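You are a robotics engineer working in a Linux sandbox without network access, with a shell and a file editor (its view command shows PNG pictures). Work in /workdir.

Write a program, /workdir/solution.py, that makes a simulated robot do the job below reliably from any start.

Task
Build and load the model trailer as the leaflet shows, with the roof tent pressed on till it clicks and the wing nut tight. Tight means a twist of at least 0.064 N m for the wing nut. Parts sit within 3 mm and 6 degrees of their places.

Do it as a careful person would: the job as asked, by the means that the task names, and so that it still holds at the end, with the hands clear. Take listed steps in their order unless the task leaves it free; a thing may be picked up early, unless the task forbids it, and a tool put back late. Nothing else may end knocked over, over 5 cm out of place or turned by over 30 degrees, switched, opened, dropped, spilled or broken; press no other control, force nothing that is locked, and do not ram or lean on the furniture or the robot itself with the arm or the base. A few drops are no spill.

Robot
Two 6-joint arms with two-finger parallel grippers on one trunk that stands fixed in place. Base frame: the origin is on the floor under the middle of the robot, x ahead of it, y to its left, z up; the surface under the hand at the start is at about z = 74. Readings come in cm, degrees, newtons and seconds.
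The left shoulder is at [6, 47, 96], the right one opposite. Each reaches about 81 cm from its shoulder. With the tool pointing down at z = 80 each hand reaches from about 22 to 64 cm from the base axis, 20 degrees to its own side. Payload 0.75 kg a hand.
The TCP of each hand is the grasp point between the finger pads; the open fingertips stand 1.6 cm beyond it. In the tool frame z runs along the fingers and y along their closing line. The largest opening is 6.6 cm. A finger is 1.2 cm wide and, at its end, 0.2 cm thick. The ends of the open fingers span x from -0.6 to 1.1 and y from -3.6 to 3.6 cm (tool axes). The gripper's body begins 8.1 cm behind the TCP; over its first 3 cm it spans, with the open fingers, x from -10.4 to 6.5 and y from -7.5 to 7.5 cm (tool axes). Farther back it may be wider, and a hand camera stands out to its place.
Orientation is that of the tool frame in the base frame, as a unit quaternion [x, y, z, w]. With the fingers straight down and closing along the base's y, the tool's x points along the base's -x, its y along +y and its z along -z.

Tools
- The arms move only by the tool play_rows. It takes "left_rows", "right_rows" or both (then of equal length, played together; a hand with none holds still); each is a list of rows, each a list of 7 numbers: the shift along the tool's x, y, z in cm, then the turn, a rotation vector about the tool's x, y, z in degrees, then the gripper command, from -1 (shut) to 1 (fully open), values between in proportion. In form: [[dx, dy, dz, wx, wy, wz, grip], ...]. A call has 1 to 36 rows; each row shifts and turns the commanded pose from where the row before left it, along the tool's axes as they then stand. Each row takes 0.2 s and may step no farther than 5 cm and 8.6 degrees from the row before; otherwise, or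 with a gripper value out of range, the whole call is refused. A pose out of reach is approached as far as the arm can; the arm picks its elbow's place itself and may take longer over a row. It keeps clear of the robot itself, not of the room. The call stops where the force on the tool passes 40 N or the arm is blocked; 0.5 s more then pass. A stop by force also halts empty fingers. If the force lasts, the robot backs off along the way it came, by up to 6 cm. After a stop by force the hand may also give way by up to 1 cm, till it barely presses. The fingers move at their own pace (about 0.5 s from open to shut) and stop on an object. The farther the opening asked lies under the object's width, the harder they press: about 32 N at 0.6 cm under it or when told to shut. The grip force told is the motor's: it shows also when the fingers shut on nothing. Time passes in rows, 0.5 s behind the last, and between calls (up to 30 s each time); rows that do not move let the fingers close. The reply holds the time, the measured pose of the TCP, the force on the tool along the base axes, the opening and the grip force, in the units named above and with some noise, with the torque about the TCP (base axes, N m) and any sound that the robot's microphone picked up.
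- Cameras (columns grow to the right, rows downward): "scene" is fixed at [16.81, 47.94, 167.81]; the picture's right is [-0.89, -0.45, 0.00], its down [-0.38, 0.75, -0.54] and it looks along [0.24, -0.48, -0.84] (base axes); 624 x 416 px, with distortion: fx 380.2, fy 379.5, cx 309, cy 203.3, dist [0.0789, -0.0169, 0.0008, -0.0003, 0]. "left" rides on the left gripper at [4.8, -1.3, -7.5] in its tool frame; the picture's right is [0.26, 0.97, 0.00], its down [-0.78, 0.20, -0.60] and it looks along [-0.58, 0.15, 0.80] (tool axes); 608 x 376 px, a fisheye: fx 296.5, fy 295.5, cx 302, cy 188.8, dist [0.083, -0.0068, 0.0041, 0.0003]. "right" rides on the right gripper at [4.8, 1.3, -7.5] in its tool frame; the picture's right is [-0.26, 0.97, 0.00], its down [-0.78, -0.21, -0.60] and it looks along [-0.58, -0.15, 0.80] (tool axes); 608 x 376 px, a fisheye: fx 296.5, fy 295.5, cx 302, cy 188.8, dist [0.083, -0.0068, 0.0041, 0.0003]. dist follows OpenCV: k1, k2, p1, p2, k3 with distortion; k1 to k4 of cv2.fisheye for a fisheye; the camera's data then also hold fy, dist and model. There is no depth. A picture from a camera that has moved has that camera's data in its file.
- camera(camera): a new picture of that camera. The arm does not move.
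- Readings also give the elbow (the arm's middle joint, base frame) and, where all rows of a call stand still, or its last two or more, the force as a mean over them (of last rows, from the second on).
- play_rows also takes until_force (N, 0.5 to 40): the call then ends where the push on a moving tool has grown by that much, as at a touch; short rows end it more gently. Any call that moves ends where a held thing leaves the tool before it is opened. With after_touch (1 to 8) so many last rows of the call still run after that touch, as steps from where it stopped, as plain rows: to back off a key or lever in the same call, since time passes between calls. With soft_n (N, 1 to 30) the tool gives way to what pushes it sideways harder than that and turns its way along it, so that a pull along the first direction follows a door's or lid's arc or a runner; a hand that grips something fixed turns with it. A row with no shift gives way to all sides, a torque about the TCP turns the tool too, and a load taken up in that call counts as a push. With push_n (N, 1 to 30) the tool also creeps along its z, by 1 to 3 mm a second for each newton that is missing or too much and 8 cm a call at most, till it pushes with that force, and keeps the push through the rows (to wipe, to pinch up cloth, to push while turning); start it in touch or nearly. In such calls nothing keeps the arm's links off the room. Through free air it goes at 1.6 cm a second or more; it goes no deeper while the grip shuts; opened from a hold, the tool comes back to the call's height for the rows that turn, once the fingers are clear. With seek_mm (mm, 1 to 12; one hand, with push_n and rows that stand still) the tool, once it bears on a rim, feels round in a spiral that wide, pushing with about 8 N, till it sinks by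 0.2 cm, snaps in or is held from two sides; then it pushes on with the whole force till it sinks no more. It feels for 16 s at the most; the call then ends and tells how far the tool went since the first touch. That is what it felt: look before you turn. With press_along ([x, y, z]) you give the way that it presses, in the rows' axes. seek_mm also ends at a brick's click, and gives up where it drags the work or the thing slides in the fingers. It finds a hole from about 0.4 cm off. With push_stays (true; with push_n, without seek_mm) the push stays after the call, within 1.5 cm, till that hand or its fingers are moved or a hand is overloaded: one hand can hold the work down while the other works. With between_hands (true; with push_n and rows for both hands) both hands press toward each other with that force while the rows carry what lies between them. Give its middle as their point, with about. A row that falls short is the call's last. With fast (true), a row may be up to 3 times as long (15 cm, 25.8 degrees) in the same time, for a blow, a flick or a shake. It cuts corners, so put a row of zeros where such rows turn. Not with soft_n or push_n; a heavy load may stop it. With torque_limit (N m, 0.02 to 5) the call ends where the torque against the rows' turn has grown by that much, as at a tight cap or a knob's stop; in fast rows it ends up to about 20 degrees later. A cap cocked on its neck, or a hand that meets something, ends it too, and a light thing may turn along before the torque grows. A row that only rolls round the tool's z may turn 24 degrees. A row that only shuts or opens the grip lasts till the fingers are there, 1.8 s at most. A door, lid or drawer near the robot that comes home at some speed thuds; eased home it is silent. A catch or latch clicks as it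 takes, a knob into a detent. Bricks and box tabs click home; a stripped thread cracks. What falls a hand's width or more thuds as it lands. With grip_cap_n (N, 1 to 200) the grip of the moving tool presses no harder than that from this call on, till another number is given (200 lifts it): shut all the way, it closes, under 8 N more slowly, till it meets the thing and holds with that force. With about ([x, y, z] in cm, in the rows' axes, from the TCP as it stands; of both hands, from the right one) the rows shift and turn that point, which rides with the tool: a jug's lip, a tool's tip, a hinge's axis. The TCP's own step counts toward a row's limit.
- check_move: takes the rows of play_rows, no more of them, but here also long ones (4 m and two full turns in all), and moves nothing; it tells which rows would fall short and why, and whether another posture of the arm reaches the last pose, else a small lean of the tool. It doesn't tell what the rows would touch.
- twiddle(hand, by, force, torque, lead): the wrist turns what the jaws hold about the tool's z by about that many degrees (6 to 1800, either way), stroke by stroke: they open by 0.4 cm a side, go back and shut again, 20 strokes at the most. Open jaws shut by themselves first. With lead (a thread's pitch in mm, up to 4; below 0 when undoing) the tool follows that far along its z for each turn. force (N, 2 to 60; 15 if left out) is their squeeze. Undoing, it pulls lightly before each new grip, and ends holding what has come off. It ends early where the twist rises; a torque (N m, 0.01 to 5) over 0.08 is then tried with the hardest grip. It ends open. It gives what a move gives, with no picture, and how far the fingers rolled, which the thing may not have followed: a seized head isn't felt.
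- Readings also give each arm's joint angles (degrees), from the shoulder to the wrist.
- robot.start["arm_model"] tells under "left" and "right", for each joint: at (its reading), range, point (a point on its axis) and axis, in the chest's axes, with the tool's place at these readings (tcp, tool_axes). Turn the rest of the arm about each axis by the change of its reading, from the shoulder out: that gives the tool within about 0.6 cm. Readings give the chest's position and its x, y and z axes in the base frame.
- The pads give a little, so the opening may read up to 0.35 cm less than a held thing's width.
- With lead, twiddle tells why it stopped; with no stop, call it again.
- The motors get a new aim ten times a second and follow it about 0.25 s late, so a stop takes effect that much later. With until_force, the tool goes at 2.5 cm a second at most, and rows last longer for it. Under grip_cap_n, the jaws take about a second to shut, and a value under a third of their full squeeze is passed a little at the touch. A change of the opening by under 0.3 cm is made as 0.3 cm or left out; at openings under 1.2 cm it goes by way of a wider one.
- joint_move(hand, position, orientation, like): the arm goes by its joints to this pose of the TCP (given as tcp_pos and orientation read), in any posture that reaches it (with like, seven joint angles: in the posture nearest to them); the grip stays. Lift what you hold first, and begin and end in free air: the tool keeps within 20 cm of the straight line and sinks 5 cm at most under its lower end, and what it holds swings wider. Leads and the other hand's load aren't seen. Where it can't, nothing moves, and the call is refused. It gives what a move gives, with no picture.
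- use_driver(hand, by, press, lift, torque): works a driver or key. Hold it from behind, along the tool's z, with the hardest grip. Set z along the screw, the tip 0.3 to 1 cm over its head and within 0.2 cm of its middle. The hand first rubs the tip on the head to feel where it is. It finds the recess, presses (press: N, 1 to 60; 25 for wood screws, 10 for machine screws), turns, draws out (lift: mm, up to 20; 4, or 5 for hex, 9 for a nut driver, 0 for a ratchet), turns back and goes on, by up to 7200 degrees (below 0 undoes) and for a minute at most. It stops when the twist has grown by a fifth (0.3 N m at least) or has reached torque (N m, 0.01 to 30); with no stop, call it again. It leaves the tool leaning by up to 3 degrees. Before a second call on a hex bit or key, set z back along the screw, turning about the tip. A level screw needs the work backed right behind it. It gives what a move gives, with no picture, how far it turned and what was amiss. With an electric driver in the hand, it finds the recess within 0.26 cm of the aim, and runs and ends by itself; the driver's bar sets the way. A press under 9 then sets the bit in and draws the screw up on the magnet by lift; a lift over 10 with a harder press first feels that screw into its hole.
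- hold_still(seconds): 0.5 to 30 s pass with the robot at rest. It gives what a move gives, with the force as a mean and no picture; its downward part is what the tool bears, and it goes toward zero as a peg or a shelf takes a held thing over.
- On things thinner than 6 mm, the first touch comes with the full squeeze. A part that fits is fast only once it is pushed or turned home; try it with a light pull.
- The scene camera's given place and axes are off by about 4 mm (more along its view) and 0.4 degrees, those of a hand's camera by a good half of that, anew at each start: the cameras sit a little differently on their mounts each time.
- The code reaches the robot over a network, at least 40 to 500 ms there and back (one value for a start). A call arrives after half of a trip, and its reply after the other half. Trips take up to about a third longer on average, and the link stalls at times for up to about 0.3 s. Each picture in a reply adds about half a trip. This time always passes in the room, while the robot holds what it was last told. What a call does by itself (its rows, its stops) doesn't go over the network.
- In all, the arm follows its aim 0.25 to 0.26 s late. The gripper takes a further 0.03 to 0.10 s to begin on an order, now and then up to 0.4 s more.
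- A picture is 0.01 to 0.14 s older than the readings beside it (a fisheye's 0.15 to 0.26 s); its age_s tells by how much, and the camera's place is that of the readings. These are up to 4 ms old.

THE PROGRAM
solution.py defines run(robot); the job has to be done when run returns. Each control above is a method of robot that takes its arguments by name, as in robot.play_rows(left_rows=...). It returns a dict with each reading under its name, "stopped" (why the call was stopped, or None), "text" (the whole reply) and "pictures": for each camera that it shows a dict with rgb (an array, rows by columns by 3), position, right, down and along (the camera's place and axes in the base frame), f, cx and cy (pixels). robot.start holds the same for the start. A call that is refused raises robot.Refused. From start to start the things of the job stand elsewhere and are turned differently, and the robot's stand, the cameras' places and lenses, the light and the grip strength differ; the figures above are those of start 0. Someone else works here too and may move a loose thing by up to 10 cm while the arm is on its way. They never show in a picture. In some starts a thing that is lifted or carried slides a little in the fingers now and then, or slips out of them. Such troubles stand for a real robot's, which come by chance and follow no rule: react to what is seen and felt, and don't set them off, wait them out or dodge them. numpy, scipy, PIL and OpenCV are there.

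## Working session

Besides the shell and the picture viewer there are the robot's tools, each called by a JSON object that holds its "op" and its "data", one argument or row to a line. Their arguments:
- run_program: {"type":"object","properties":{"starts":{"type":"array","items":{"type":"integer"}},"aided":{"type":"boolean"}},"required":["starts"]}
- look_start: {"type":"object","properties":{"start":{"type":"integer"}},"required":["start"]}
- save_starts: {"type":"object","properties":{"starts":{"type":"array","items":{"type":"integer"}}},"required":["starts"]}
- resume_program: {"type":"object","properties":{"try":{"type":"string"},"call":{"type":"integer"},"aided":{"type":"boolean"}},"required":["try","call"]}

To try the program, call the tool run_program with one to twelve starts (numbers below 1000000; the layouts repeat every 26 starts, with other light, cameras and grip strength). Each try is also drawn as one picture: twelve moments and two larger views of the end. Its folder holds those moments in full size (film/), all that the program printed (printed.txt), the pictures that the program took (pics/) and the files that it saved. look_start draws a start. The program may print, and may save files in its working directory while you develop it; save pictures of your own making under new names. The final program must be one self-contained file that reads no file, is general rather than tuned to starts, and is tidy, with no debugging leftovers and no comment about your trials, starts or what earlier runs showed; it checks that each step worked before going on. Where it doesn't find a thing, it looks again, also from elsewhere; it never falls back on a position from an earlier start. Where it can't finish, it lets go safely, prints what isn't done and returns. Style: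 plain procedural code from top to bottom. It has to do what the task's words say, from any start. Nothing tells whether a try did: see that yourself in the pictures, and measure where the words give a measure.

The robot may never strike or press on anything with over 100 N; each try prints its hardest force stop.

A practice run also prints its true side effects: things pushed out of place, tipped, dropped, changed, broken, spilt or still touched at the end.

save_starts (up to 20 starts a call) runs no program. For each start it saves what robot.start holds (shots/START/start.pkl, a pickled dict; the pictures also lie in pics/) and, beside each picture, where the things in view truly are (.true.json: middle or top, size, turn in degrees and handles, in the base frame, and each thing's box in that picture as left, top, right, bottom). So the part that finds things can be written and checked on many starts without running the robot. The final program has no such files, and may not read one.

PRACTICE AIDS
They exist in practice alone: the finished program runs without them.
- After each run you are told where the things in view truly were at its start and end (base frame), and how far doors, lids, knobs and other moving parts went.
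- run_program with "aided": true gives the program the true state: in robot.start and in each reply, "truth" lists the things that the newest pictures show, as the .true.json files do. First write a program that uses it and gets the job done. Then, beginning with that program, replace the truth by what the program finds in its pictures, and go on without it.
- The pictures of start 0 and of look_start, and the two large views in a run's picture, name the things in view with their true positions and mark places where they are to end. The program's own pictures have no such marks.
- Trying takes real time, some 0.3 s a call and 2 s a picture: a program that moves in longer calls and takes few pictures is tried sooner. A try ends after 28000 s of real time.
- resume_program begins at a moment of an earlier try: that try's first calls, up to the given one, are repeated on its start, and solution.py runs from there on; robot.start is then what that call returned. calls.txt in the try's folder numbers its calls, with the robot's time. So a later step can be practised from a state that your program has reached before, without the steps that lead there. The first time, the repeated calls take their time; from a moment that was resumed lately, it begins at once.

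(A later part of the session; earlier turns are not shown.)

```bash
cd /workdir; cat src/75_insert.py src/80_steps.py src/90_job.py
```

```text
# ---------------------------------------------------------------------------------------------
# Fitting a held part into its seat, with the idle hand's camera as a witness from the side.
# ---------------------------------------------------------------------------------------------
PEGGED, PANEL_HEIGHT = ("side", "end", "hoop", "rack"), 2.72
NUDGES = [radius * turn(2, angle)[:2, 0] for radius, angles in
          ((0, (0, 0, 0, 0, 0)), (0.13, (0, 180, 90, 270)), (0, (0, 0)), (0.22, (30, 210, 90, 270, 150, 330)),
           (0.34, (0, 180, 90, 270, 45, 225, 135, 315))) for angle in angles]
NEW_POSTS = (1, 4, 10)  # the attempts at which the witness takes a new post


def feet_of(part):
    points = part["skin"]
    return points[points[:, 2] < points[:, 2].min() + 0.3] * ((0, 0, 1) if part["kind"] == "nut" else 1)


def misses(part, pose, place):
    """How far a part's lowest points lie from their places: the most sideways, and the most upward."""
    miss = carry(inverse(place) @ pose, feet_of(part)) - feet_of(part)
    return np.linalg.norm(miss[:, :2], axis=1).max(), miss[:, 2].max()


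def load_doubt(job, hand):
    """The doubt about a held part's pose over the trailer, as long as only its own hand has seen it."""
    part, pads = job["arms"][hand]["load"], tool_pose(job, hand) @ frame(FINGERTIP)
    return part["doubt"] + spinless(part, seen_from(part["pose"], pads, spread(0.08, 0.06, 0.12, 1.8, 1.0, 0.5)))


def holder_blockers(job, hand):
    tool = tool_pose(job, hand)
    return [(job["gripper"]["housing"], tool, 0), *finger_blockers(job, tool, job["arms"][hand]["width"], 0.3)]


def foot_doubt(job, hand, joints):
    """How far off sideways the held part's feet might still be after a picture by the witness at these joint angles."""
    part, witness = job["arms"][hand]["load"], other_hand(hand)
    read = joints - job["arms"][witness]["offsets"]
    view = aim_view(job, {"lens": job["lenses"][witness], "by": witness, "read": read, "width": WIDE_OPEN})
    index = visible_edges(view, part["shape"], part["pose"], holder_blockers(job, hand) + blockers(job, part))
    _, normals, weights, motion = project_edges(view, part["shape"], part["pose"], index)
    rows = np.einsum("ni,nij->nj", normals, motion)
    doubt = np.linalg.inv(rows.T * weights @ rows / 4 + np.linalg.inv(load_doubt(job, hand) + 1e-8 * np.eye(6)))
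    return max(np.sqrt(np.trace(seen_from(frame(foot), np.eye(4), doubt)[:2, :2])) for foot in feet_of(part)[::3])


def post_witness(job, hand, seat):
    """Takes the idle hand to where it best sees the held part over its seat, but not where it has been before."""
    witness, part = other_hand(hand), job["arms"][hand]["load"]
    arm = job["arms"][witness]
    if not arm["parked"]:
        park(job, witness)
    tools = (tool_pose(job, hand), carrying_pose(job, hand, job["trailer"]["pose"] @ seat))
    holder = KDTree(np.vstack([limb_points(job, hand, arm_joints(hand, tool)) for tool in tools]))
    space, fingers = height_map(job), finger_points(job, WIDE_OPEN)[::3]
    rolls = np.array([turn(2, roll) @ turn(1, dip) @ frame(-arm["mount"][:3, 3]) for roll in range(0, 360, 20) for dip in (12, 28)])
    posts = []
    for bearing, slope, distance in product(range(0, 360, 15), (15, 27, 39, 51), (18, 22, 27)):
        eye = backed(flat(*part["pose"][:3, 3], bearing) @ turn(1, 90 + slope), distance)
        costs = strain(witness, eye @ rolls)
        for k in np.argsort(costs)[:min(10, np.isfinite(costs).sum())]:
            pose = eye @ rolls[k]
            joints = arm_joints(witness, pose)
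            if clearance(job, space, raised(pose, -1), fingers) == 3 and holder.query(limb_points(job, witness, joints))[0].min() > 4.5:
                known = sum(np.exp(-(np.linalg.norm(eye[:3, 2] - line) / 0.5) ** 2) for line in arm["posts"])
                posts.append((foot_doubt(job, hand, joints) / 0.015 + costs[k] + 2 * known, pose, eye[:3, 2]))
                break
    for cost, pose, line in sorted(posts, key=lambda post: post[0])[:25]:
        path = travel_path(job, witness, pose)
        if all(holder.query(limb_points(job, witness, joints))[0].min() > 3.5 for joints in path):
            trace("  POST", len(posts), cost, strain(witness, pose), line, np.linalg.norm(pose[:3, 3] - part["pose"][:3, 3]))
            arm.update(parked=False, opening=WIDE_OPEN, posts=arm["posts"] + [line])
            follow(job, witness, path)
            return


def sight_across(job, hand, carrier):
    """Lets the witness look at how the held part stands to the trailer, and corrects the hold by that."""
    arm, trailer = job["arms"][hand], job["trailer"]
    part, base, doubt = arm["load"], trailer["pose"], load_doubt(job, hand)
    relative, view = inverse(base) @ part["pose"], take_view(job, other_hand(hand))
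    view["hand"] += holder_blockers(job, hand)
    if sight_trailer(job, view, carrier, 0.2):
        fit = fit_pose(view, part["shape"], trailer["pose"] @ relative, doubt, blockers(job, part))
        trace("   across", fit["match"], fit["count"], to_twist(inverse(trailer["pose"] @ relative) @ fit["pose"]))
        shown(view, part["shape"], fit, "across " + part["name"])
        if fit["match"] > FOUND and fit["count"] > 10:
            relative = inverse(trailer["pose"]) @ fit["pose"]
    move_trailer(job, base)
    part["pose"], arm["hold"] = base @ relative, inverse(tool_pose(job, hand)) @ base @ relative


def sight_both(job, hand, carrier, shift):
    """Looks at the held part and the trailer. False if one of them isn't seen."""
    view = look(job, hand)
    if not (holding(job, hand) and sight_load(job, view) and sight_trailer(job, view, carrier, shift)):
        return False
    if not job["arms"][other_hand(hand)]["parked"]:
        sight_across(job, hand, carrier)
    return True


def hover(job, hand, aim, height):
    """Brings the held part to rest so high over its aim, coming down afresh till it hangs true."""
    for attempt in range(5):
        if attempt:
            glide(job, hand, carrying_pose(job, hand, aim, height + 0.7), 0.7)
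        settle(job, hand, carrying_pose(job, hand, aim, height), 0.07, 2)
        aside, high = misses(job["arms"][hand]["load"], held_pose(job, hand), raised(aim, height))
        if aside < 0.08 + 0.01 * attempt and abs(high) < 0.25:
            break
    trace("  ready", attempt, aside, to_twist(inverse(aim) @ held_pose(job, hand)))


def lower(job, hand, aim, top, bottom):
    """Lowers the held part from one height over its aim to another by short steps. False as soon as it is blocked."""
    hover(job, hand, aim, top)
    for height in np.linspace(top, bottom, int((top - bottom) / 0.55) + 2)[1:]:
        glide(job, hand, carrying_pose(job, hand, aim, height), 0.3, free=False)
        trace("  lowered", height, to_twist(inverse(aim) @ held_pose(job, hand)), job["reply"][hand + "_wrist_force"])
        if not holding(job, hand) or (inverse(aim) @ held_pose(job, hand))[2, 3] > height + 0.45:
            return False
    return True


def press_home(job, hand):
    """Presses the held part straight down. True if it has clicked."""
    arm, down = job["arms"][hand], [float(value) for value in -tool_pose(job, hand)[2, :3]]
    play(job, hand, [arm["aim"]] * 10, push_n=25, press_along=down)
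    trace("  pressed", job["snaps"], job["reply"][hand + "_wrist_force"])
    arm["aim"] = arm_pose(hand, arm["read"])
    return job["snaps"] > 0


def lower_in(job, hand, seat, carrier, depth, heights, nudge):
    """Lowers the held part into its seat, with a look at each of the heights, and strikes off those that it has
    passed. True if it has gone in, False if it hasn't, None if it is out of sight."""
    part, trailer = job["arms"][hand]["load"], job["trailer"]
    left = LET_GO.get(part["kind"], 0)
    for top, bottom in zip(list(heights), heights[1:] + [left - 0.15]):
        settle(job, hand, carrying_pose(job, hand, trailer["pose"] @ seat, top), 0.1, 2)
        if not sight_both(job, hand, carrier, 0.1):
            return None
        trace("  over", top, to_twist(inverse(trailer["pose"] @ seat) @ part["pose"]))
        if bottom < depth:
            lower(job, hand, trailer["pose"] @ seat @ frame((*nudge, 0)), top - 0.15, bottom)
        elif lower(job, hand, trailer["pose"] @ seat @ frame((*nudge, 0)), top - 0.15, bottom):
            heights.pop(0)
        else:
            return False
    if not sight_both(job, hand, carrier, 0.1):
        return None
    aside, high = misses(part, part["pose"], trailer["pose"] @ seat)
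    trace("  in?", aside, high, to_twist(inverse(trailer["pose"] @ seat) @ part["pose"]))
    entered = aside < (0.25 if part["kind"] in ("tent", "nut") else 0.35) and high < max(left + 0.33, depth - 0.45)
    return press_home(job, hand) if part["kind"] == "tent" and (entered or job["snaps"]) else entered


def bring_over(job, hand, seat, carrier, height):
    """Carries the held part over its seat and sights both. False if one of them is lost."""
    for _ in range(2):
        if carry_to(job, hand, job["trailer"]["pose"] @ seat, height) and sight_both(job, hand, carrier, 0.4):
            return True
        if not holding(job, hand) or not search_trailer(job, hand):
            break
    return False


def insert(job, hand, seat, carrier, depth):
    """Takes the held part to its seat on the trailer and lowers it in. False if it didn't go in."""
    part, trailer, witness = job["arms"][hand]["load"], job["trailer"], other_hand(hand)
    clear = 0.15 - headroom(height_map(job, [part["name"]])[1], carry(trailer["pose"] @ seat, part["skin"]))
    heights = [gate + 0.45 for gate in [PANEL_HEIGHT] * (part["kind"] == "hoop") + [depth]]
    heights = [clear] + heights if clear > heights[0] + 0.6 else [max(clear, heights[0])] + heights[1:]
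    if not bring_over(job, hand, seat, carrier, heights[0] + 1.5):
        return False
    job["arms"][witness]["posts"], job["snaps"], outcomes = [], 0, []
    for attempt, nudge in enumerate(NUDGES if part["kind"] in PEGGED else NUDGES[:12]):
        if attempt + (part["kind"] in PEGGED) in NEW_POSTS:
            settle(job, hand, carrying_pose(job, hand, trailer["pose"] @ seat, heights[0]), 0.1, 2)
            post_witness(job, hand, seat)
        outcomes.append(lower_in(job, hand, seat, carrier, depth, heights, nudge))
        if outcomes[-1] or not holding(job, hand):
            break
        trace("  MISSED", part["name"], outcomes[-1])
        glide(job, hand, carrying_pose(job, hand, trailer["pose"] @ seat, heights[0] + 0.25), 0.5, free=False)
        if outcomes[-2:] == [None, None]:
            break
    if not job["arms"][witness]["parked"]:
        park(job, witness)
    return bool(outcomes[-1]) and holding(job, hand)
# ---------------------------------------------------------------------------------------------
# The steps of the job.
# ---------------------------------------------------------------------------------------------
STANDS = [(x, y, yaw) for x in (0, -3, -4.3, -5.2, -5.8, -6.4) for y in (0, -1, -2, -2.8, -3.6, -5)
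          for yaw in (10, 5, 0, -10, -20, -26)]
WINGS, WINGS_FREE, WINGS_GRIP = 3.02, 4.2, frame((0, 0, 2.36)) @ turn(2, 90) @ turn(1, 180)
AMPLE_TWIST = 0.13


def reach_costs(job, stands, steps):
    """How hard the places of some steps are to reach with the trailer at each stand."""
    total, space = np.zeros(len(stands)), height_map(job)
    for kind, _, place, _ in steps:
        part, pose = named(job, kind)[0], job["trailer"]["pose"] @ raised(flat(*place), LET_GO.get(kind, 0))
        costs = seat_costs(stands @ flat(*place), part)
        for k in np.flatnonzero(np.isfinite(costs).any((0, 1))):
            costs[..., k] += cramping(job, space, part, pose, k, PLAY_TO_LEAVE)
        total += np.minimum(12, costs[:, 1].min(1) if part["name"] in HOLDERS else costs.min((1, 2)))
    return total


def best_stand(job, home, steps, later):
    """The free pose near home in which the trailer is easiest to work on, or None if it may stay where it is."""
    here, points = level_trailer(job), job["trailer"]["skin"]
    move_trailer(job, here)
    stands = np.array([here] + [frame((x, y, 0)) @ home @ turn(2, yaw) for x, y, yaw in STANDS])
    costs = reach_costs(job, stands, steps) + 0.3 * reach_costs(job, stands, later)
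    costs[1:] += [0.8 + 0.02 * abs(yaw) + 0.5 * (np.hypot(x, y) > 4.8) for x, y, yaw in STANDS]
    space = height_map(job, [thing["name"] for thing in on_trailer(job)])
    shadow = points * (1, 1, 0) + (0, 0, 2.5 - DECK_HEIGHT)
    for k in np.argsort(costs):
        way = [blend(here, stands[k], share) for share in (1, 0.7, 0.4)]
        free = all(headroom(space[1], carry(raised(pose, 0.5), points)) > 0 and headroom(space[3], carry(pose, shadow)) > 0
                   for pose in way)
        if k == 0 or (free and trailer_grasp(job, stands[k])):
            trace("stand", k and STANDS[k - 1], costs[k], costs[0])
            return stands[k] if k else None


def trailer_grasp(job, stand):
    """A hand, its grasp in the trailer's frame and the width there: at a bracket, later at the near side panel."""
    panels = [thing for thing in named(job, "side") if thing["seat"] is not None and thing["seat"][0, 3] < 0]
    handle = panels[0] if panels else job["trailer"]
    grasps, space = handle["grasps"], height_map(job, [handle["name"]])
    costs = hold_costs([handle["pose"], stand @ handle["seat"]], handle).sum(0)[1] - grasps["costs"] / 2
    for k in np.argsort(costs)[:np.isfinite(costs).sum()]:
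        if clearance(job, space, handle["pose"] @ grasps["poses"][k], finger_points(job, grasps["widths"][k] + 0.9)) > 1:
            return "right", handle["seat"] @ grasps["poses"][k], grasps["widths"][k]
    return None


def draw_trailer(job, stand):
    """Slides the trailer over the board to a stand."""
    trailer = job["trailer"]
    for attempt in range(4):
        distance, angle = gap(level_trailer(job), stand)
        grip = trailer_grasp(job, stand)
        trace("DRAW", distance, angle, to_twist(inverse(stand) @ trailer["pose"]), grip and grip[1][:3, 3], grip and 180 - tilt_of(grip[1]))
        if grip is None or (distance < 0.6 + 0.2 * attempt and angle < 3 + attempt):
            return
        hand, grasp, width = grip
        job["arms"][hand]["opening"] = WIDE_OPEN
        travel(job, hand, reachable(hand, backed_clear(job, height_map(job), trailer["pose"] @ grasp, 9)))
        if not sight_trailer(job, look(job, hand), "trailer", 0.4):
            search_trailer(job, hand)
            continue
        set_opening(job, hand, width + 0.9)
        glide(job, hand, backed(trailer["pose"] @ grasp, 3.2), 1.5)
        if not (sight_trailer(job, look(job, hand), "trailer", 0.1) and close_on(job, hand, trailer["pose"] @ grasp, width)):
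            continue
        hold = inverse(tool_pose(job, hand)) @ level_trailer(job)
        goal = stand @ inverse(hold)
        glide(job, hand, goal, 0.7, free=False)
        short = (goal @ inverse(tool_pose(job, hand)) @ stand)
        trace("  short", to_twist(inverse(stand) @ tool_pose(job, hand) @ hold), job["reply"][hand + "_wrist_force"])
        if gap(short, stand)[0] < 1.5:
            glide(job, hand, flat(*short[:2, 3], stand[2, 3], yaw_of(short)) @ inverse(hold), 0.7, free=False)
        trace("  drawn", to_twist(inverse(stand) @ tool_pose(job, hand) @ hold), job["arms"][hand]["width"], job["reply"][hand + "_wrist_force"])
        move_trailer(job, tool_pose(job, hand) @ hold)
        glide(job, hand, tool_pose(job, hand), free=False)
        set_opening(job, hand, width + 0.8)
        withdraw(job, hand, 10)
        if not sight_trailer(job, look(job, hand), "trailer", 0.8):
            search_trailer(job, hand)


def roll(job, hand, angle, step, **options):
    """Rolls the tool about its own axis. False if that was stopped."""
    aim, count = job["arms"][hand]["aim"], int(abs(angle) / step) + 1
    return play(job, hand, [aim @ turn(2, angle * (k + 1) / count) for k in range(count)], **options)


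def tighten(job, hand, friction):
    """Turns the nut on by small steps. True once its twist is ample, or it pries the fingers round."""
    arm, twists = job["arms"][hand], []
    for _ in range(14):
        play(job, hand, [arm["aim"] @ turn(2, 1.5)] * 3)
        twists.append(job["reply"][hand + "_torque"][2] - friction)
        trace("  twist", twists[-1], arm["width"], arm["read"][5])
        if len(twists) > 1 and (np.mean(twists[-2:]) > AMPLE_TWIST or arm["width"] < arm["held"] - 0.06):
            return True
    return False


def screw_down(job, hand, place):
    """Runs the held nut down the stud by half turns and tightens it. False if it doesn't come tight."""
    arm, trailer = job["arms"][hand], job["trailer"]
    nut, frictions, tight = arm["load"], [], False
    roll(job, hand, 150 - arm["read"][5], 8)
    for _ in range(18):
        nut["pose"], arm["load"] = held_pose(job, hand), None
        frictions.append(job["reply"][hand + "_torque"][2])
        set_opening(job, hand, WINGS_FREE)
        if tight:
            break
        half_turns = np.floor((arm["read"][5] + 150) / 180)
        roll(job, hand, -180 * half_turns, 8)
        view = look(job, hand)
        sight_trailer(job, view, "rack", 0.1)
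        seen = sight(job, view, nut, 0.12, 3)
        local = inverse(trailer["pose"] @ place) @ nut["pose"]
        trace("  stroke", seen, local[:3, 3], arm["read"][5], frictions[-1], job["reply"]["time"])
        if np.hypot(*local[:2, 3]) > 0.45 or not -0.4 < local[2, 3] < 1.1:
            break
        axis = trailer["pose"] @ place @ flat(*local[:2, 3] / 2, np.clip(local[2, 3], 0.05, 0.6), yaw_of(local))
        grasp = min((axis @ turn(2, flip) @ WINGS_GRIP for flip in (0, 180)), key=lambda pose: gap(pose, view["tool"])[1])
        settle(job, hand, grasp, 0.1, 2)
        set_opening(job, hand, 0)
        trace("   regrip", arm["width"], to_twist(inverse(grasp) @ tool_pose(job, hand)))
        if abs(arm["width"] - WINGS) > 0.35:
            set_opening(job, hand, WINGS_FREE)
            break
        arm.update(hold=inverse(tool_pose(job, hand)) @ axis, held=arm["width"])
        if not roll(job, hand, 150 - arm["read"][5], 6, torque_limit=0.06):
            tight = tighten(job, hand, np.clip(np.median(frictions), 0, 0.1))
    withdraw(job, hand)
    return tight


def seated(job, hand, part, seat, carrier):
    """Looks whether a part that the hand has just left sits at its seat, and notes it if so."""
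    trailer = job["trailer"]
    for view in chain([look(job, hand)], views_round(job, hand, carry(trailer["pose"], seat[:3, 3]), 17)):
        if not sight_trailer(job, view, carrier, 0.2):
            continue
        part["pose"] = trailer["pose"] @ seat
        if not sight(job, view, part, 0.15, 2):
            continue
        aside, high = misses(part, part["pose"], trailer["pose"] @ seat)
        trace("  seated?", aside, high, to_twist(inverse(trailer["pose"] @ seat) @ part["pose"]))
        if aside < 0.28 and high < 0.28:
            part["seat"] = seat
        if part["seat"] is not None or max(aside, high) > 0.45:
            break
    return part["seat"] is not None


def put_on(job, move, part, place, carrier, depth):
    """Puts the held part into its seat and leaves it there. False if it doesn't sit there afterwards."""
    hand, trailer, nut = move["hand"], job["trailer"], part["kind"] == "nut"
    seat = raised(inverse(level_trailer(job)) @ move["goal"], -LET_GO.get(part["kind"], 0))
    if nut:
        seat = min(likenesses(part, place), key=lambda seat: abs(arm_joints(hand, trailer["pose"] @ seat @ move["grasp"])[5] + 135))
    entered = insert(job, hand, seat, carrier, depth)
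    if not entered and part["kind"] in PEGGED and holding(job, hand):
        entered = insert(job, hand, seat, carrier, depth)
    if not holding(job, hand):
        withdraw(job, hand)
    elif not entered:
        trace("INSERT FAILED")
        set_down(job, hand, job["arms"][hand]["source"])
        part["failed"].append((hand, move["grasp"]))
        return False
    elif not nut:
        let_go(job, hand, PLAY_TO_LEAVE)
    elif screw_down(job, hand, place):
        return seated(job, hand, part, place @ turn(2, yaw_of(inverse(trailer["pose"] @ place) @ part["pose"])), carrier)
    return not nut and seated(job, hand, part, seat, carrier)


def fit_part(job, kind, carrier, place, depth):
    """Brings a part of this kind to its place. False if that can't be done."""
    trailer, place = job["trailer"], flat(*place)
    loose = [part for part in named(job, kind) if part["seat"] is None]
    part = min(loose, key=lambda part: np.inf if part["pose"] is None else gap(part["pose"], trailer["pose"] @ place)[0])
    for _ in range(10):
        if part["pose"] is None and not search(job, part):
            return False
        move_trailer(job, level_trailer(job))
        move = plan_move(job, part, trailer["pose"] @ place)
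        if move is None:
            trace("NO PLAN", part["name"])
            return False
        trace("MOVE", part["name"], move["hand"], move["last"], move["cost"], move["width"], "lean", 180 - tilt_of(part["pose"] @ move["grasp"]), 180 - tilt_of(move["goal"] @ move["grasp"]), move["grasp"][:3, 3], move["goal"][:3, 3], job["reply"]["time"])
        if not take(job, part, move):
            continue
        if move["last"] and put_on(job, move, part, place, carrier, depth):
            return True
        if not move["last"] and not set_down(job, move["hand"], move["goal"]):
            search(job, part)
    return False
# ---------------------------------------------------------------------------------------------
# The job.
# ---------------------------------------------------------------------------------------------
MODELS = {"board": board_model, "trailer": trailer_model, "mudguard": mudguard_model, "tank": tank_model,
          "cooler": cooler_model, "chest": chest_model, "can": can_model, "bottle": bottle_model,
          "side": side_model, "end": end_model, "hoop": hoop_model, "rack": rack_model, "wheel": wheel_model,
          "tent": tent_model, "nut": nut_model}
STEPS = (  # the leaflet: each part, what carries it, its place on the trailer (x, y, z, yaw) and how deep it enters there
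    ("mudguard", "trailer", (8, -1, -1.8, 90), 1.06), ("mudguard", "trailer", (-8, -1, -1.8, 90), 1.06),
    ("tank", "trailer", (0, 5.6, 0, 0), 0.5), ("cooler", "trailer", (0, 0, 0, 0), 0.5),
    ("chest", "trailer", (0, -5.6, 0, 0), 0.5), ("can", "trailer", (2.7, 12.7, -0.6, 90), 0.5),
    ("can", "trailer", (-2.7, 12.7, -0.6, 90), 0.5), ("bottle", "trailer", (0, 15, -0.6, 0), 0.65),
    ("side", "trailer", (5.6, 0, 0, 90), 1.1), ("side", "trailer", (-5.6, 0, 0, 90), 1.1),
    ("end", "trailer", (0, 9.4, 0, 0), 1.1), ("end", "trailer", (0, -9.4, 0, 0), 1.1),
    ("hoop", "trailer", (0, 9.4, 0, 0), 1.1), ("hoop", "trailer", (0, -9.4, 0, 0), 1.1),
    ("rack", "hoop", (0, 0, 7.33, 0), 1.0), ("wheel", "rack", (0, -5.22, 7.75, 0), 3.03),
    ("tent", "rack", (0, 3.7, 7.8, 90), 0.35), ("nut", "rack", (0, -5.22, 10.0, 0), 0.78))
STAGES = {0: 1, 1: 10, 10: 14, 14: 18}  # the steps before which the trailer may be drawn, and the next such step


def new_job(robot):
    job = {"robot": robot, "reply": robot.start, "gripper": gripper_model(), "things": [], "snaps": 0,
           "lenses": robot.start["pictures"],
           "arms": {hand: new_arm(robot.start, hand) for hand in HANDS}}
    for kind, model in MODELS.items():
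        shape = make_shape(*model(), 0.6 if kind == "board" else 0.3)
        points = None if kind == "board" else skin(shape["solids"], 0.5)
        grasps = grasps_of(kind) if kind in GRIPS else None
        for number in range(2 if kind in ("mudguard", "can", "side", "end", "hoop") else 1):
            job["things"].append({"name": f"{kind} {number + 1}", "kind": kind, "shape": shape, "skin": points,
                                  "grasps": grasps, "pose": None, "failed": [], "seat": None})
    job["board"], job["trailer"] = job["things"][:2]
    job["trailer"]["seat"] = np.eye(4)
    for hand in HANDS:
        job["arms"][hand]["mount"] = measure_mount(job, hand, robot.start["pictures"][hand])
    return job


def build(job):
    """Takes the steps in their order, till one of them can't be done."""
    for number, step in enumerate(STEPS):
        if number < len(on_trailer(job)) - 1:
            continue
        checkpoint(job, number)
        if number in STAGES:
            stand = best_stand(job, job["home"], STEPS[number:STAGES[number]], STEPS[STAGES[number]:])
            if stand is not None:
                draw_trailer(job, stand)
        if not fit_part(job, *step):
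            return
    checkpoint(job, len(STEPS))


def finish(job):
    """Puts back what is still held, takes both hands away and tells what is left undone."""
    for hand, arm in job["arms"].items():
        if holding(job, hand):
            set_down(job, hand, arm["source"])
        arm["opening"] = WIDE_OPEN
        park(job, hand)
    left = [kind for kind, *_ in STEPS[len(on_trailer(job)) - 1:]]
    print("Not done: " + ", ".join(left) if left else "The trailer is built: the tent clicked and the wing nut is tight.")


def run(robot):
    job = new_job(robot)
    try:
        views = survey(job) or survey(job)
        if views:
            find_parts(job, views)
            views.clear()
            job["home"] = job["trailer"]["pose"]
            build(job)
    except robot.Refused as refusal:
        print("A move was refused:", refusal)
    finish(job)
```

View /workdir/v/a.png

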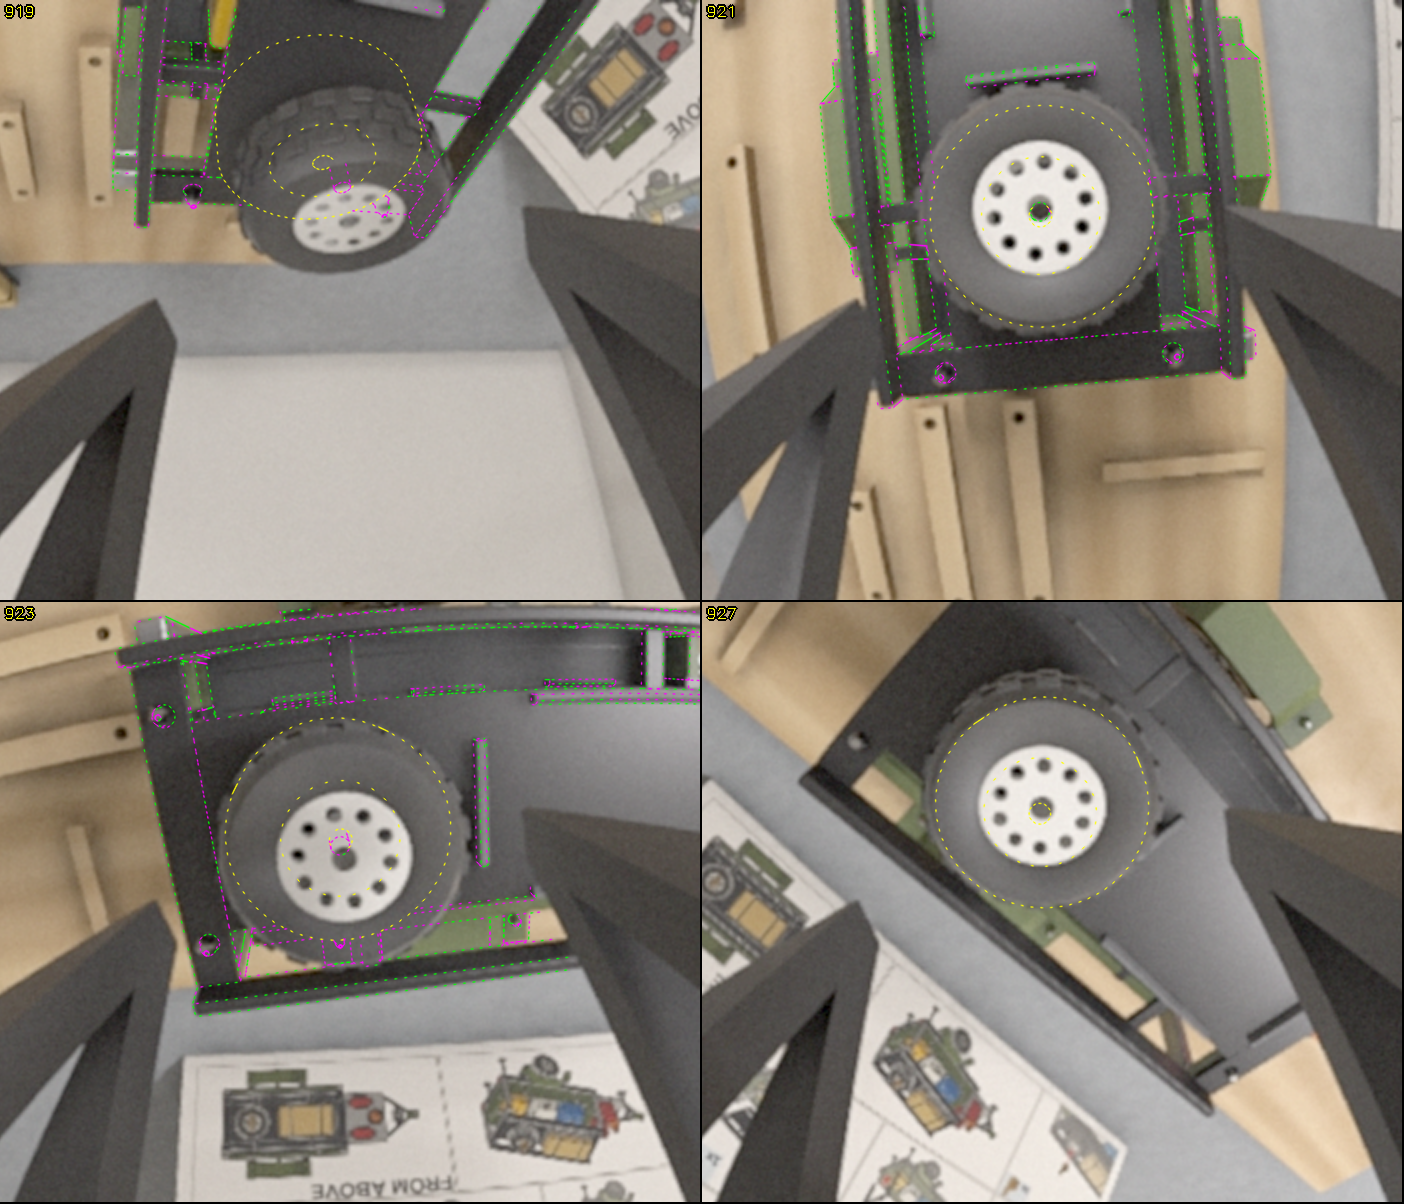

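```bash
cd /workdir; awk '/CHECKPOINT 15 /,/SEARCH/' runs/023_start115/trace.txt | cut -c1-200 | head -70; cat dev/tail.py; cat build.py; ls dev
```

```text
[876] CHECKPOINT 15 time 1502.90 real 2736.04
[876] MOVE wheel 1 right True 1.97 5.66 lean 34.32 35.00 [0.21 0.37 2.4 ] [ 50.18 -22.35  88.77] 1502.90
[878]    sight wheel 1 0.87 88.06 [-0.12 -0.02  0.12 -1.11  0.06 -0.  ]
[881]    sight wheel 1 0.94 101.58 [-0.02  0.01  0.05 -0.08  0.01 -0.  ]
[883]    in [ 0.03 -0.02  0.01 -0.1   0.13  0.09]
[884]    shut 5.58 5.66 29.30
[887]    load wheel 1 0.85 89.55 [-0.06 -0.01 -0.03  0.24 -0.6  -0.17]
[887]    trailer 0.75 243.13 [ 0.09 -0.04  0.05 -0.24  0.35 -0.47]
[887]     carrier 0.85 199.15 [ 0.01 -0.01 -0.01 -0.11 -0.19  0.19]
[890]    load wheel 1 0.89 93.55 [-0.   -0.01  0.    0.08 -0.03 -0.05]
[890]    trailer 0.68 236.18 [-0.02  0.09  0.08  0.46  0.25 -0.05]
[890]     carrier 0.83 196.95 [ 0.01 -0.   -0.01 -0.05 -0.17  0.18]
[890]   over 3.48 [-0.02  0.06  3.32 -0.22  0.39 -0.01]
[890]   ready 0 0.05 [-0.02  0.06  3.32 -0.22  0.39 -0.01]
[891]   lowered 2.83 [ 0.06 -0.1   3.04 -0.14 -0.19 -0.19] [0.2, 0.9, 5.1]
[892]   lowered 2.34 [ 0.11 -0.13  3.03 -0.57 -0.01  0.18] [0.2, 3.0, 11.9]
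[893]    load wheel 1 0.85 89.10 [-0.01  0.    0.01 -0.02 -0.03  0.02]
[893]    trailer 0.71 240.88 [ 0.01  0.02 -0.02 -0.12  0.12 -0.02]
[893]     carrier 0.81 191.60 [ 0.01 -0.01 -0.01 -0.05 -0.2   0.15]
[893]   in? 0.15 3.07 [ 0.05 -0.14  3.04 -0.46 -0.13  0.05]
[893]   MISSED wheel 1 False
[896]   POST 7 6.35 0.25316615502632583 [-0.25 -0.93 -0.26] 19.01
[898]    load wheel 1 0.85 89.78 [ 0.    0.   -0.01  0.01  0.03 -0.  ]
[898]    trailer 0.71 240.37 [-0.03 -0.02 -0.    0.11  0.29 -0.33]
[898]     carrier 0.84 198.45 [ 0.01 -0.01 -0.01 -0.05 -0.19  0.19]
[899]    trailer 0.65 839.27 [ 0.08 -0.2   0.15 -0.13 -0.03  0.2 ]
[899]     carrier 0.68 455.79 [ 0.03 -0.04  0.02 -0.06 -0.16  0.05]
[899]    across 0.90 28.94 [-0.02 -0.02 -0.06  0.16  0.67 -0.  ]
[899]   over 3.48 [-0.   -0.06  3.5  -0.01  0.55 -0.05]
[907]   ready 2 0.04 [ 0.    0.05  3.28  0.05 -0.03  0.16]
[908]   lowered 2.83 [ 0.07 -0.03  2.96 -0.06 -0.12  0.14] [-0.1, 0.6, 3.4]
[909]   lowered 2.34 [ 0.07 -0.    2.48 -0.19  0.05  0.11] [-0.7, 0.4, 3.0]
[910]   lowered 1.84 [ 0.1  -0.03  1.99 -0.21 -0.05  0.04] [-0.3, -0.1, 3.7]
[911]   lowered 1.34 [ 0.19 -0.01  1.91 -0.47 -0.14  0.62] [-1.2, 2.8, 13.5]
[912]    load wheel 1 0.85 89.54 [-0.01 -0.01 -0.07 -0.49  0.15  0.33]
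[912]    trailer 0.70 244.88 [ 0.02  0.25  0.06  0.22  0.17 -0.07]
[912]     carrier 0.83 196.38 [ 0.01 -0.01 -0.01 -0.06 -0.16  0.13]
[913]    trailer 0.65 797.61 [ 0.06 -0.32  0.1  -0.57  0.04  0.02]
[913]     carrier 0.66 415.73 [ 0.03  0.04  0.01  0.14 -0.1   0.11]
[913]    across 0.78 23.95 [-0.01 -0.02 -0.05  0.12  0.65 -0.  ]
[913]   in? 0.10 1.91 [-0.01 -0.08  1.88 -0.6   0.06  0.56]
[919]    trailer 0.71 247.61 [-0.01 -0.22 -0.03 -0.2   0.24 -0.46]
[919]     carrier 0.78 185.75 [ 0.03 -0.04 -0.03 -0.1  -0.17  0.09]
[919]    sight wheel 1 0.28 28.10 [-0.25  0.29 -0.09 -0.43  0.32 -0.05]
[921]    trailer 0.69 649.19 [-0.07  0.1   0.06 -0.13  0.01  0.06]
[921]     carrier 0.70 323.30 [ 0.01  0.01  0.03  0.07  0.01 -0.04]
[921]    sight wheel 1 0.49 43.53 [-0.03  0.03  0.1   0.53 -0.5   0.  ]
[923]    trailer 0.58 726.50 [-0.13 -0.08  0.02  0.22  0.51  0.09]
[923]     carrier 0.63 463.84 [ 0.02  0.02 -0.    0.06 -0.07 -0.03]
[923]    sight wheel 1 0.28 25.74 [ 0.02 -0.05  0.11 -0.6   0.95  0.  ]
[925]    trailer 0.58 682.78 [ 0.16 -0.18 -0.01 -0.63 -0.62  0.26]
[925]     carrier 0.65 436.63 [ 0.03  0.05  0.    0.28 -0.16 -0.  ]
[925]    sight wheel 1 0.38 36.32 [ 0.19 -0.53  0.16 -1.47  0.28  0.01]
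[925] MOVE wheel 1 right True 0.00 5.66 lean 0.30 0.00 [0.4  0.   2.41] [ 50.33 -22.41  88.77] 1592.00
[927]    sight wheel 1 0.50 49.34 [ 0.95 -0.17  0.25  2.63 -6.13  0.02]
[933]    try wheel 1 [-0.   -0.01  1.  ] 2 0.23 [ -23.36   -2.89   -0.86    0.15    1.15 -180.  ]
[933]    try wheel 1 [ 0.    1.   -0.02] 2 0.27 [-21.63  -0.89   1.99  88.21 -25.81 -25.39]
[933] SEARCH wheel 1 [ 50.34 -22.39  74.78] 0.40 False


# ---- development harness (not part of the final program) ----
import pickle as _pickle, time as _time, traceback as _traceback
np.set_printoptions(suppress=True, linewidth=220, precision=2)
_state = {"calls": 0, "t0": _time.time(), "robot": 0.0}


_trace_file = open("trace.txt", "a")


def trace(*items):
    print(f"[{_state['calls']}]", *(f"{x:.2f}" if isinstance(x, (float, np.floating)) else x for x in items), flush=True, file=_trace_file)


def _slim(reply):
    out = dict(reply)
    out["pictures"] = {k: {a: b for a, b in p.items() if a != "rgb"} for k, p in (reply.get("pictures") or {}).items()}
    return out


class _Log:
    def __init__(self, robot):
        self.robot, self.start, self.Refused = robot, robot.start, robot.Refused
        self.file = open("log.pkl", "wb")
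        _pickle.dump(("start", {}, _slim(robot.start)), self.file)

    def __getattr__(self, name):
        def call(**arguments):
            t = _time.time()
            reply = getattr(self.robot, name)(**arguments)
            _state["robot"] += _time.time() - t
            _state["calls"] += 1
            _pickle.dump((name, arguments, {**_slim(reply), "real": _time.time() - t}), self.file)
            self.file.flush()
            if reply["stopped"] or "out of reach" in reply["text"] or "ound" in reply["text"].replace("round", ""):
                trace("NOTE", name, [line for line in reply["text"].split("\n") if not line.startswith(("left", "right", "chest", "time"))])
            return reply
        return call


def shown(view, shape, fit, label):
    with open("fits.pkl", "ab") as f:
        _pickle.dump({"call": _state["calls"], "label": label, "by": view["by"], "camera": view["camera"], "tool": view["tool"], "width": view["width"],
                      "pose": fit["pose"], "match": fit["match"], "count": fit["count"],
                      "things": {t["name"]: (t["pose"], t["seat"]) for t in _state["job"]["things"]}}, f)


_new_job = new_job


def new_job(robot):
    _state["job"] = _new_job(robot)
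    return _state["job"]


def checkpoint(job, label):
    kept = {k: v for k, v in job.items() if k not in ("robot", "gripper", "things", "board", "trailer", "reply", "lenses")}
    kept["arms"] = {h: {**a, "load": a["load"] and a["load"]["name"]} for h, a in job["arms"].items()}
    kept["poses"] = {t["name"]: (t["pose"], t["seat"]) for t in job["things"]}
    kept["label"] = label
    with open(f"ck_{_state['calls']}.pkl", "wb") as f:
        _pickle.dump(kept, f)
    trace("CHECKPOINT", label, "time", job["reply"]["time"], "real", _time.time() - _state["t0"])


_run = run


def run(robot):
    print("began", _time.strftime("%H:%M:%S"))
    try:
        _run(_Log(robot))
    except Exception:
        print(_traceback.format_exc()[-400:]); trace(_traceback.format_exc())
    print("ended", _time.strftime("%H:%M:%S"), "calls", _state["calls"], "real", round(_time.time() - _state["t0"]), "in robot", round(_state["robot"]), "cpu", round(_time.process_time()))


def resumed(robot, run, call):
    """the job as it stood after this call of an earlier try"""
    import glob
    d = "/workdir/runs/" + run
    log = []
    with open(d + "/log.pkl", "rb") as f:
        while True:
            try: log.append(_pickle.load(f))
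            except EOFError: break
    n = max(k for k in (int(p.split("_")[-1][:-4]) for p in glob.glob(d + "/ck_*.pkl")) if k <= call)
    kept = _pickle.load(open(f"{d}/ck_{n}.pkl", "rb"))
    global measure_mount
    measure_mount, start = lambda *a: None, robot.start
    robot.start = {**log[0][2]}
    job = new_job(robot)
    robot.start = start
    for p in job["lenses"].values():
        p["rgb"] = np.zeros((376, 608, 3), np.uint8)
    poses = kept.pop("poses")
    job.update(kept)
    for t in job["things"]:
        t["pose"], t["seat"] = poses[t["name"]]
    for a in job["arms"].values():
        a["load"] = a["load"] and next(t for t in job["things"] if t["name"] == a["load"])
    for name, k, reply in log[1:call + 1]:
        if name != "camera":
            job["reply"] = reply
    for name, k, reply in log[n + 1:call + 1]:
        if name != "camera":
            for h in HANDS:
                for row in k.get(h + "_rows", []):
                    job["arms"][h]["aim"] = job["arms"][h]["aim"] @ from_twist(np.array(row[:6]))
                    job["arms"][h]["opening"] = 3.3 * (row[6] + 1)
            note_reply(job, reply)
    if call > n:
        with open(d + "/fits.pkl", "rb") as f:
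            while True:
                try: fit = _pickle.load(f)
                except EOFError: break
                if n < fit["call"] <= call:
                    for t in job["things"]:
                        t["pose"], t["seat"] = fit["things"][t["name"]]
                        if fit["label"] == "load " + t["name"]:
                            job["arms"][fit["by"]].update(load=t, hold=inverse(fit["tool"]) @ fit["pose"], held=fit["width"], parked=False)
                    job["arms"][fit["by"]]["parked"] = False
    return job
"""build.py [final] [extra files...]: joins src/ into solution.py"""
import glob, re, sys
final = 'final' in sys.argv
text = ''.join(open(f).read().rstrip() + '\n\n\n' for f in sorted(glob.glob('/workdir/src/*.py')))
if final:
    text = ''.join(l for l in text.splitlines(True) if not re.match(r'\s*(trace|checkpoint|shown)\(', l)).rstrip() + '\n'
else:
    text += ''.join(open(f).read() + '\n\n' for f in sys.argv[1:]) + open('/workdir/dev/tail.py').read()
compile(text, 'solution.py', 'exec')
open('/workdir/solution.py', 'w').write(text)
print(len(text.splitlines()), 'lines')
__pycache__
all_0.pkl
all_1.pkl
all_11.pkl
all_12.pkl
all_13.pkl
all_15.pkl
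all_16.pkl
all_17.pkl
all_18.pkl
all_19.pkl
all_2.pkl
all_20.pkl
all_22.pkl
all_24.pkl
all_25.pkl
all_3.pkl
all_4.pkl
all_5.pkl
all_6.pkl
all_7.pkl
all_8.pkl
all_9.pkl
ba5.pkl
ba5b.pkl
ba5c.pkl
bias.py
body.py
body2.py
body3.py
calib1.py
cam.py
cams5.pkl
col.pkl
col.py
cover.py
d1.py
d2.py
d3.py
dab.py
drv.py
edge1.py
found_1.pkl
found_11.pkl
found_12.pkl
found_16.pkl
found_17.pkl
found_2.pkl
found_20.pkl
found_22.pkl
found_25.pkl
found_5.pkl
found_7.pkl
found_8.pkl
ins.py
ins2.py
jan.py
jd.py
jd2.py
jd3.py
jd4.py
jn.py
jx.py
kin.py
lib.py
map1.py
meas.py
mem.py
mkjobs.py
models_new.py
ov.py
p1.txt
p2.txt
plan1.pkl
plan1.py
plan2.py
plan3.py
plan4.py
plan5.py
q1.py
q2.py
q3.py
q4.py
q5.py
q6.py
resurvey.py
rs1.txt
rs2.txt
say.py
seq.py
sfm1.pkl
sfm1.py
sfm2.pkl
sfm2.py
sheet.py
src_v1
src_v2
st.py
t1.py
t10.py
t11.py
t12.py
t2.py
t3.py
t4.py
t5.py
t6.py
t7.py
t8.py
t9.py
tail.py
tstat.py
tune.py
tune_a.py
tune_b.py
tune_c.py
tune_d.py
tune_e.py
tune_f.py
w1.py
x_body.py
x_dab.py
x_far.py
x_fine.py
x_ins.py
x_joint.py
x_joint2.py
x_nut.py
x_steps.py
x_survey.py
x_survey2.py
z.py
```

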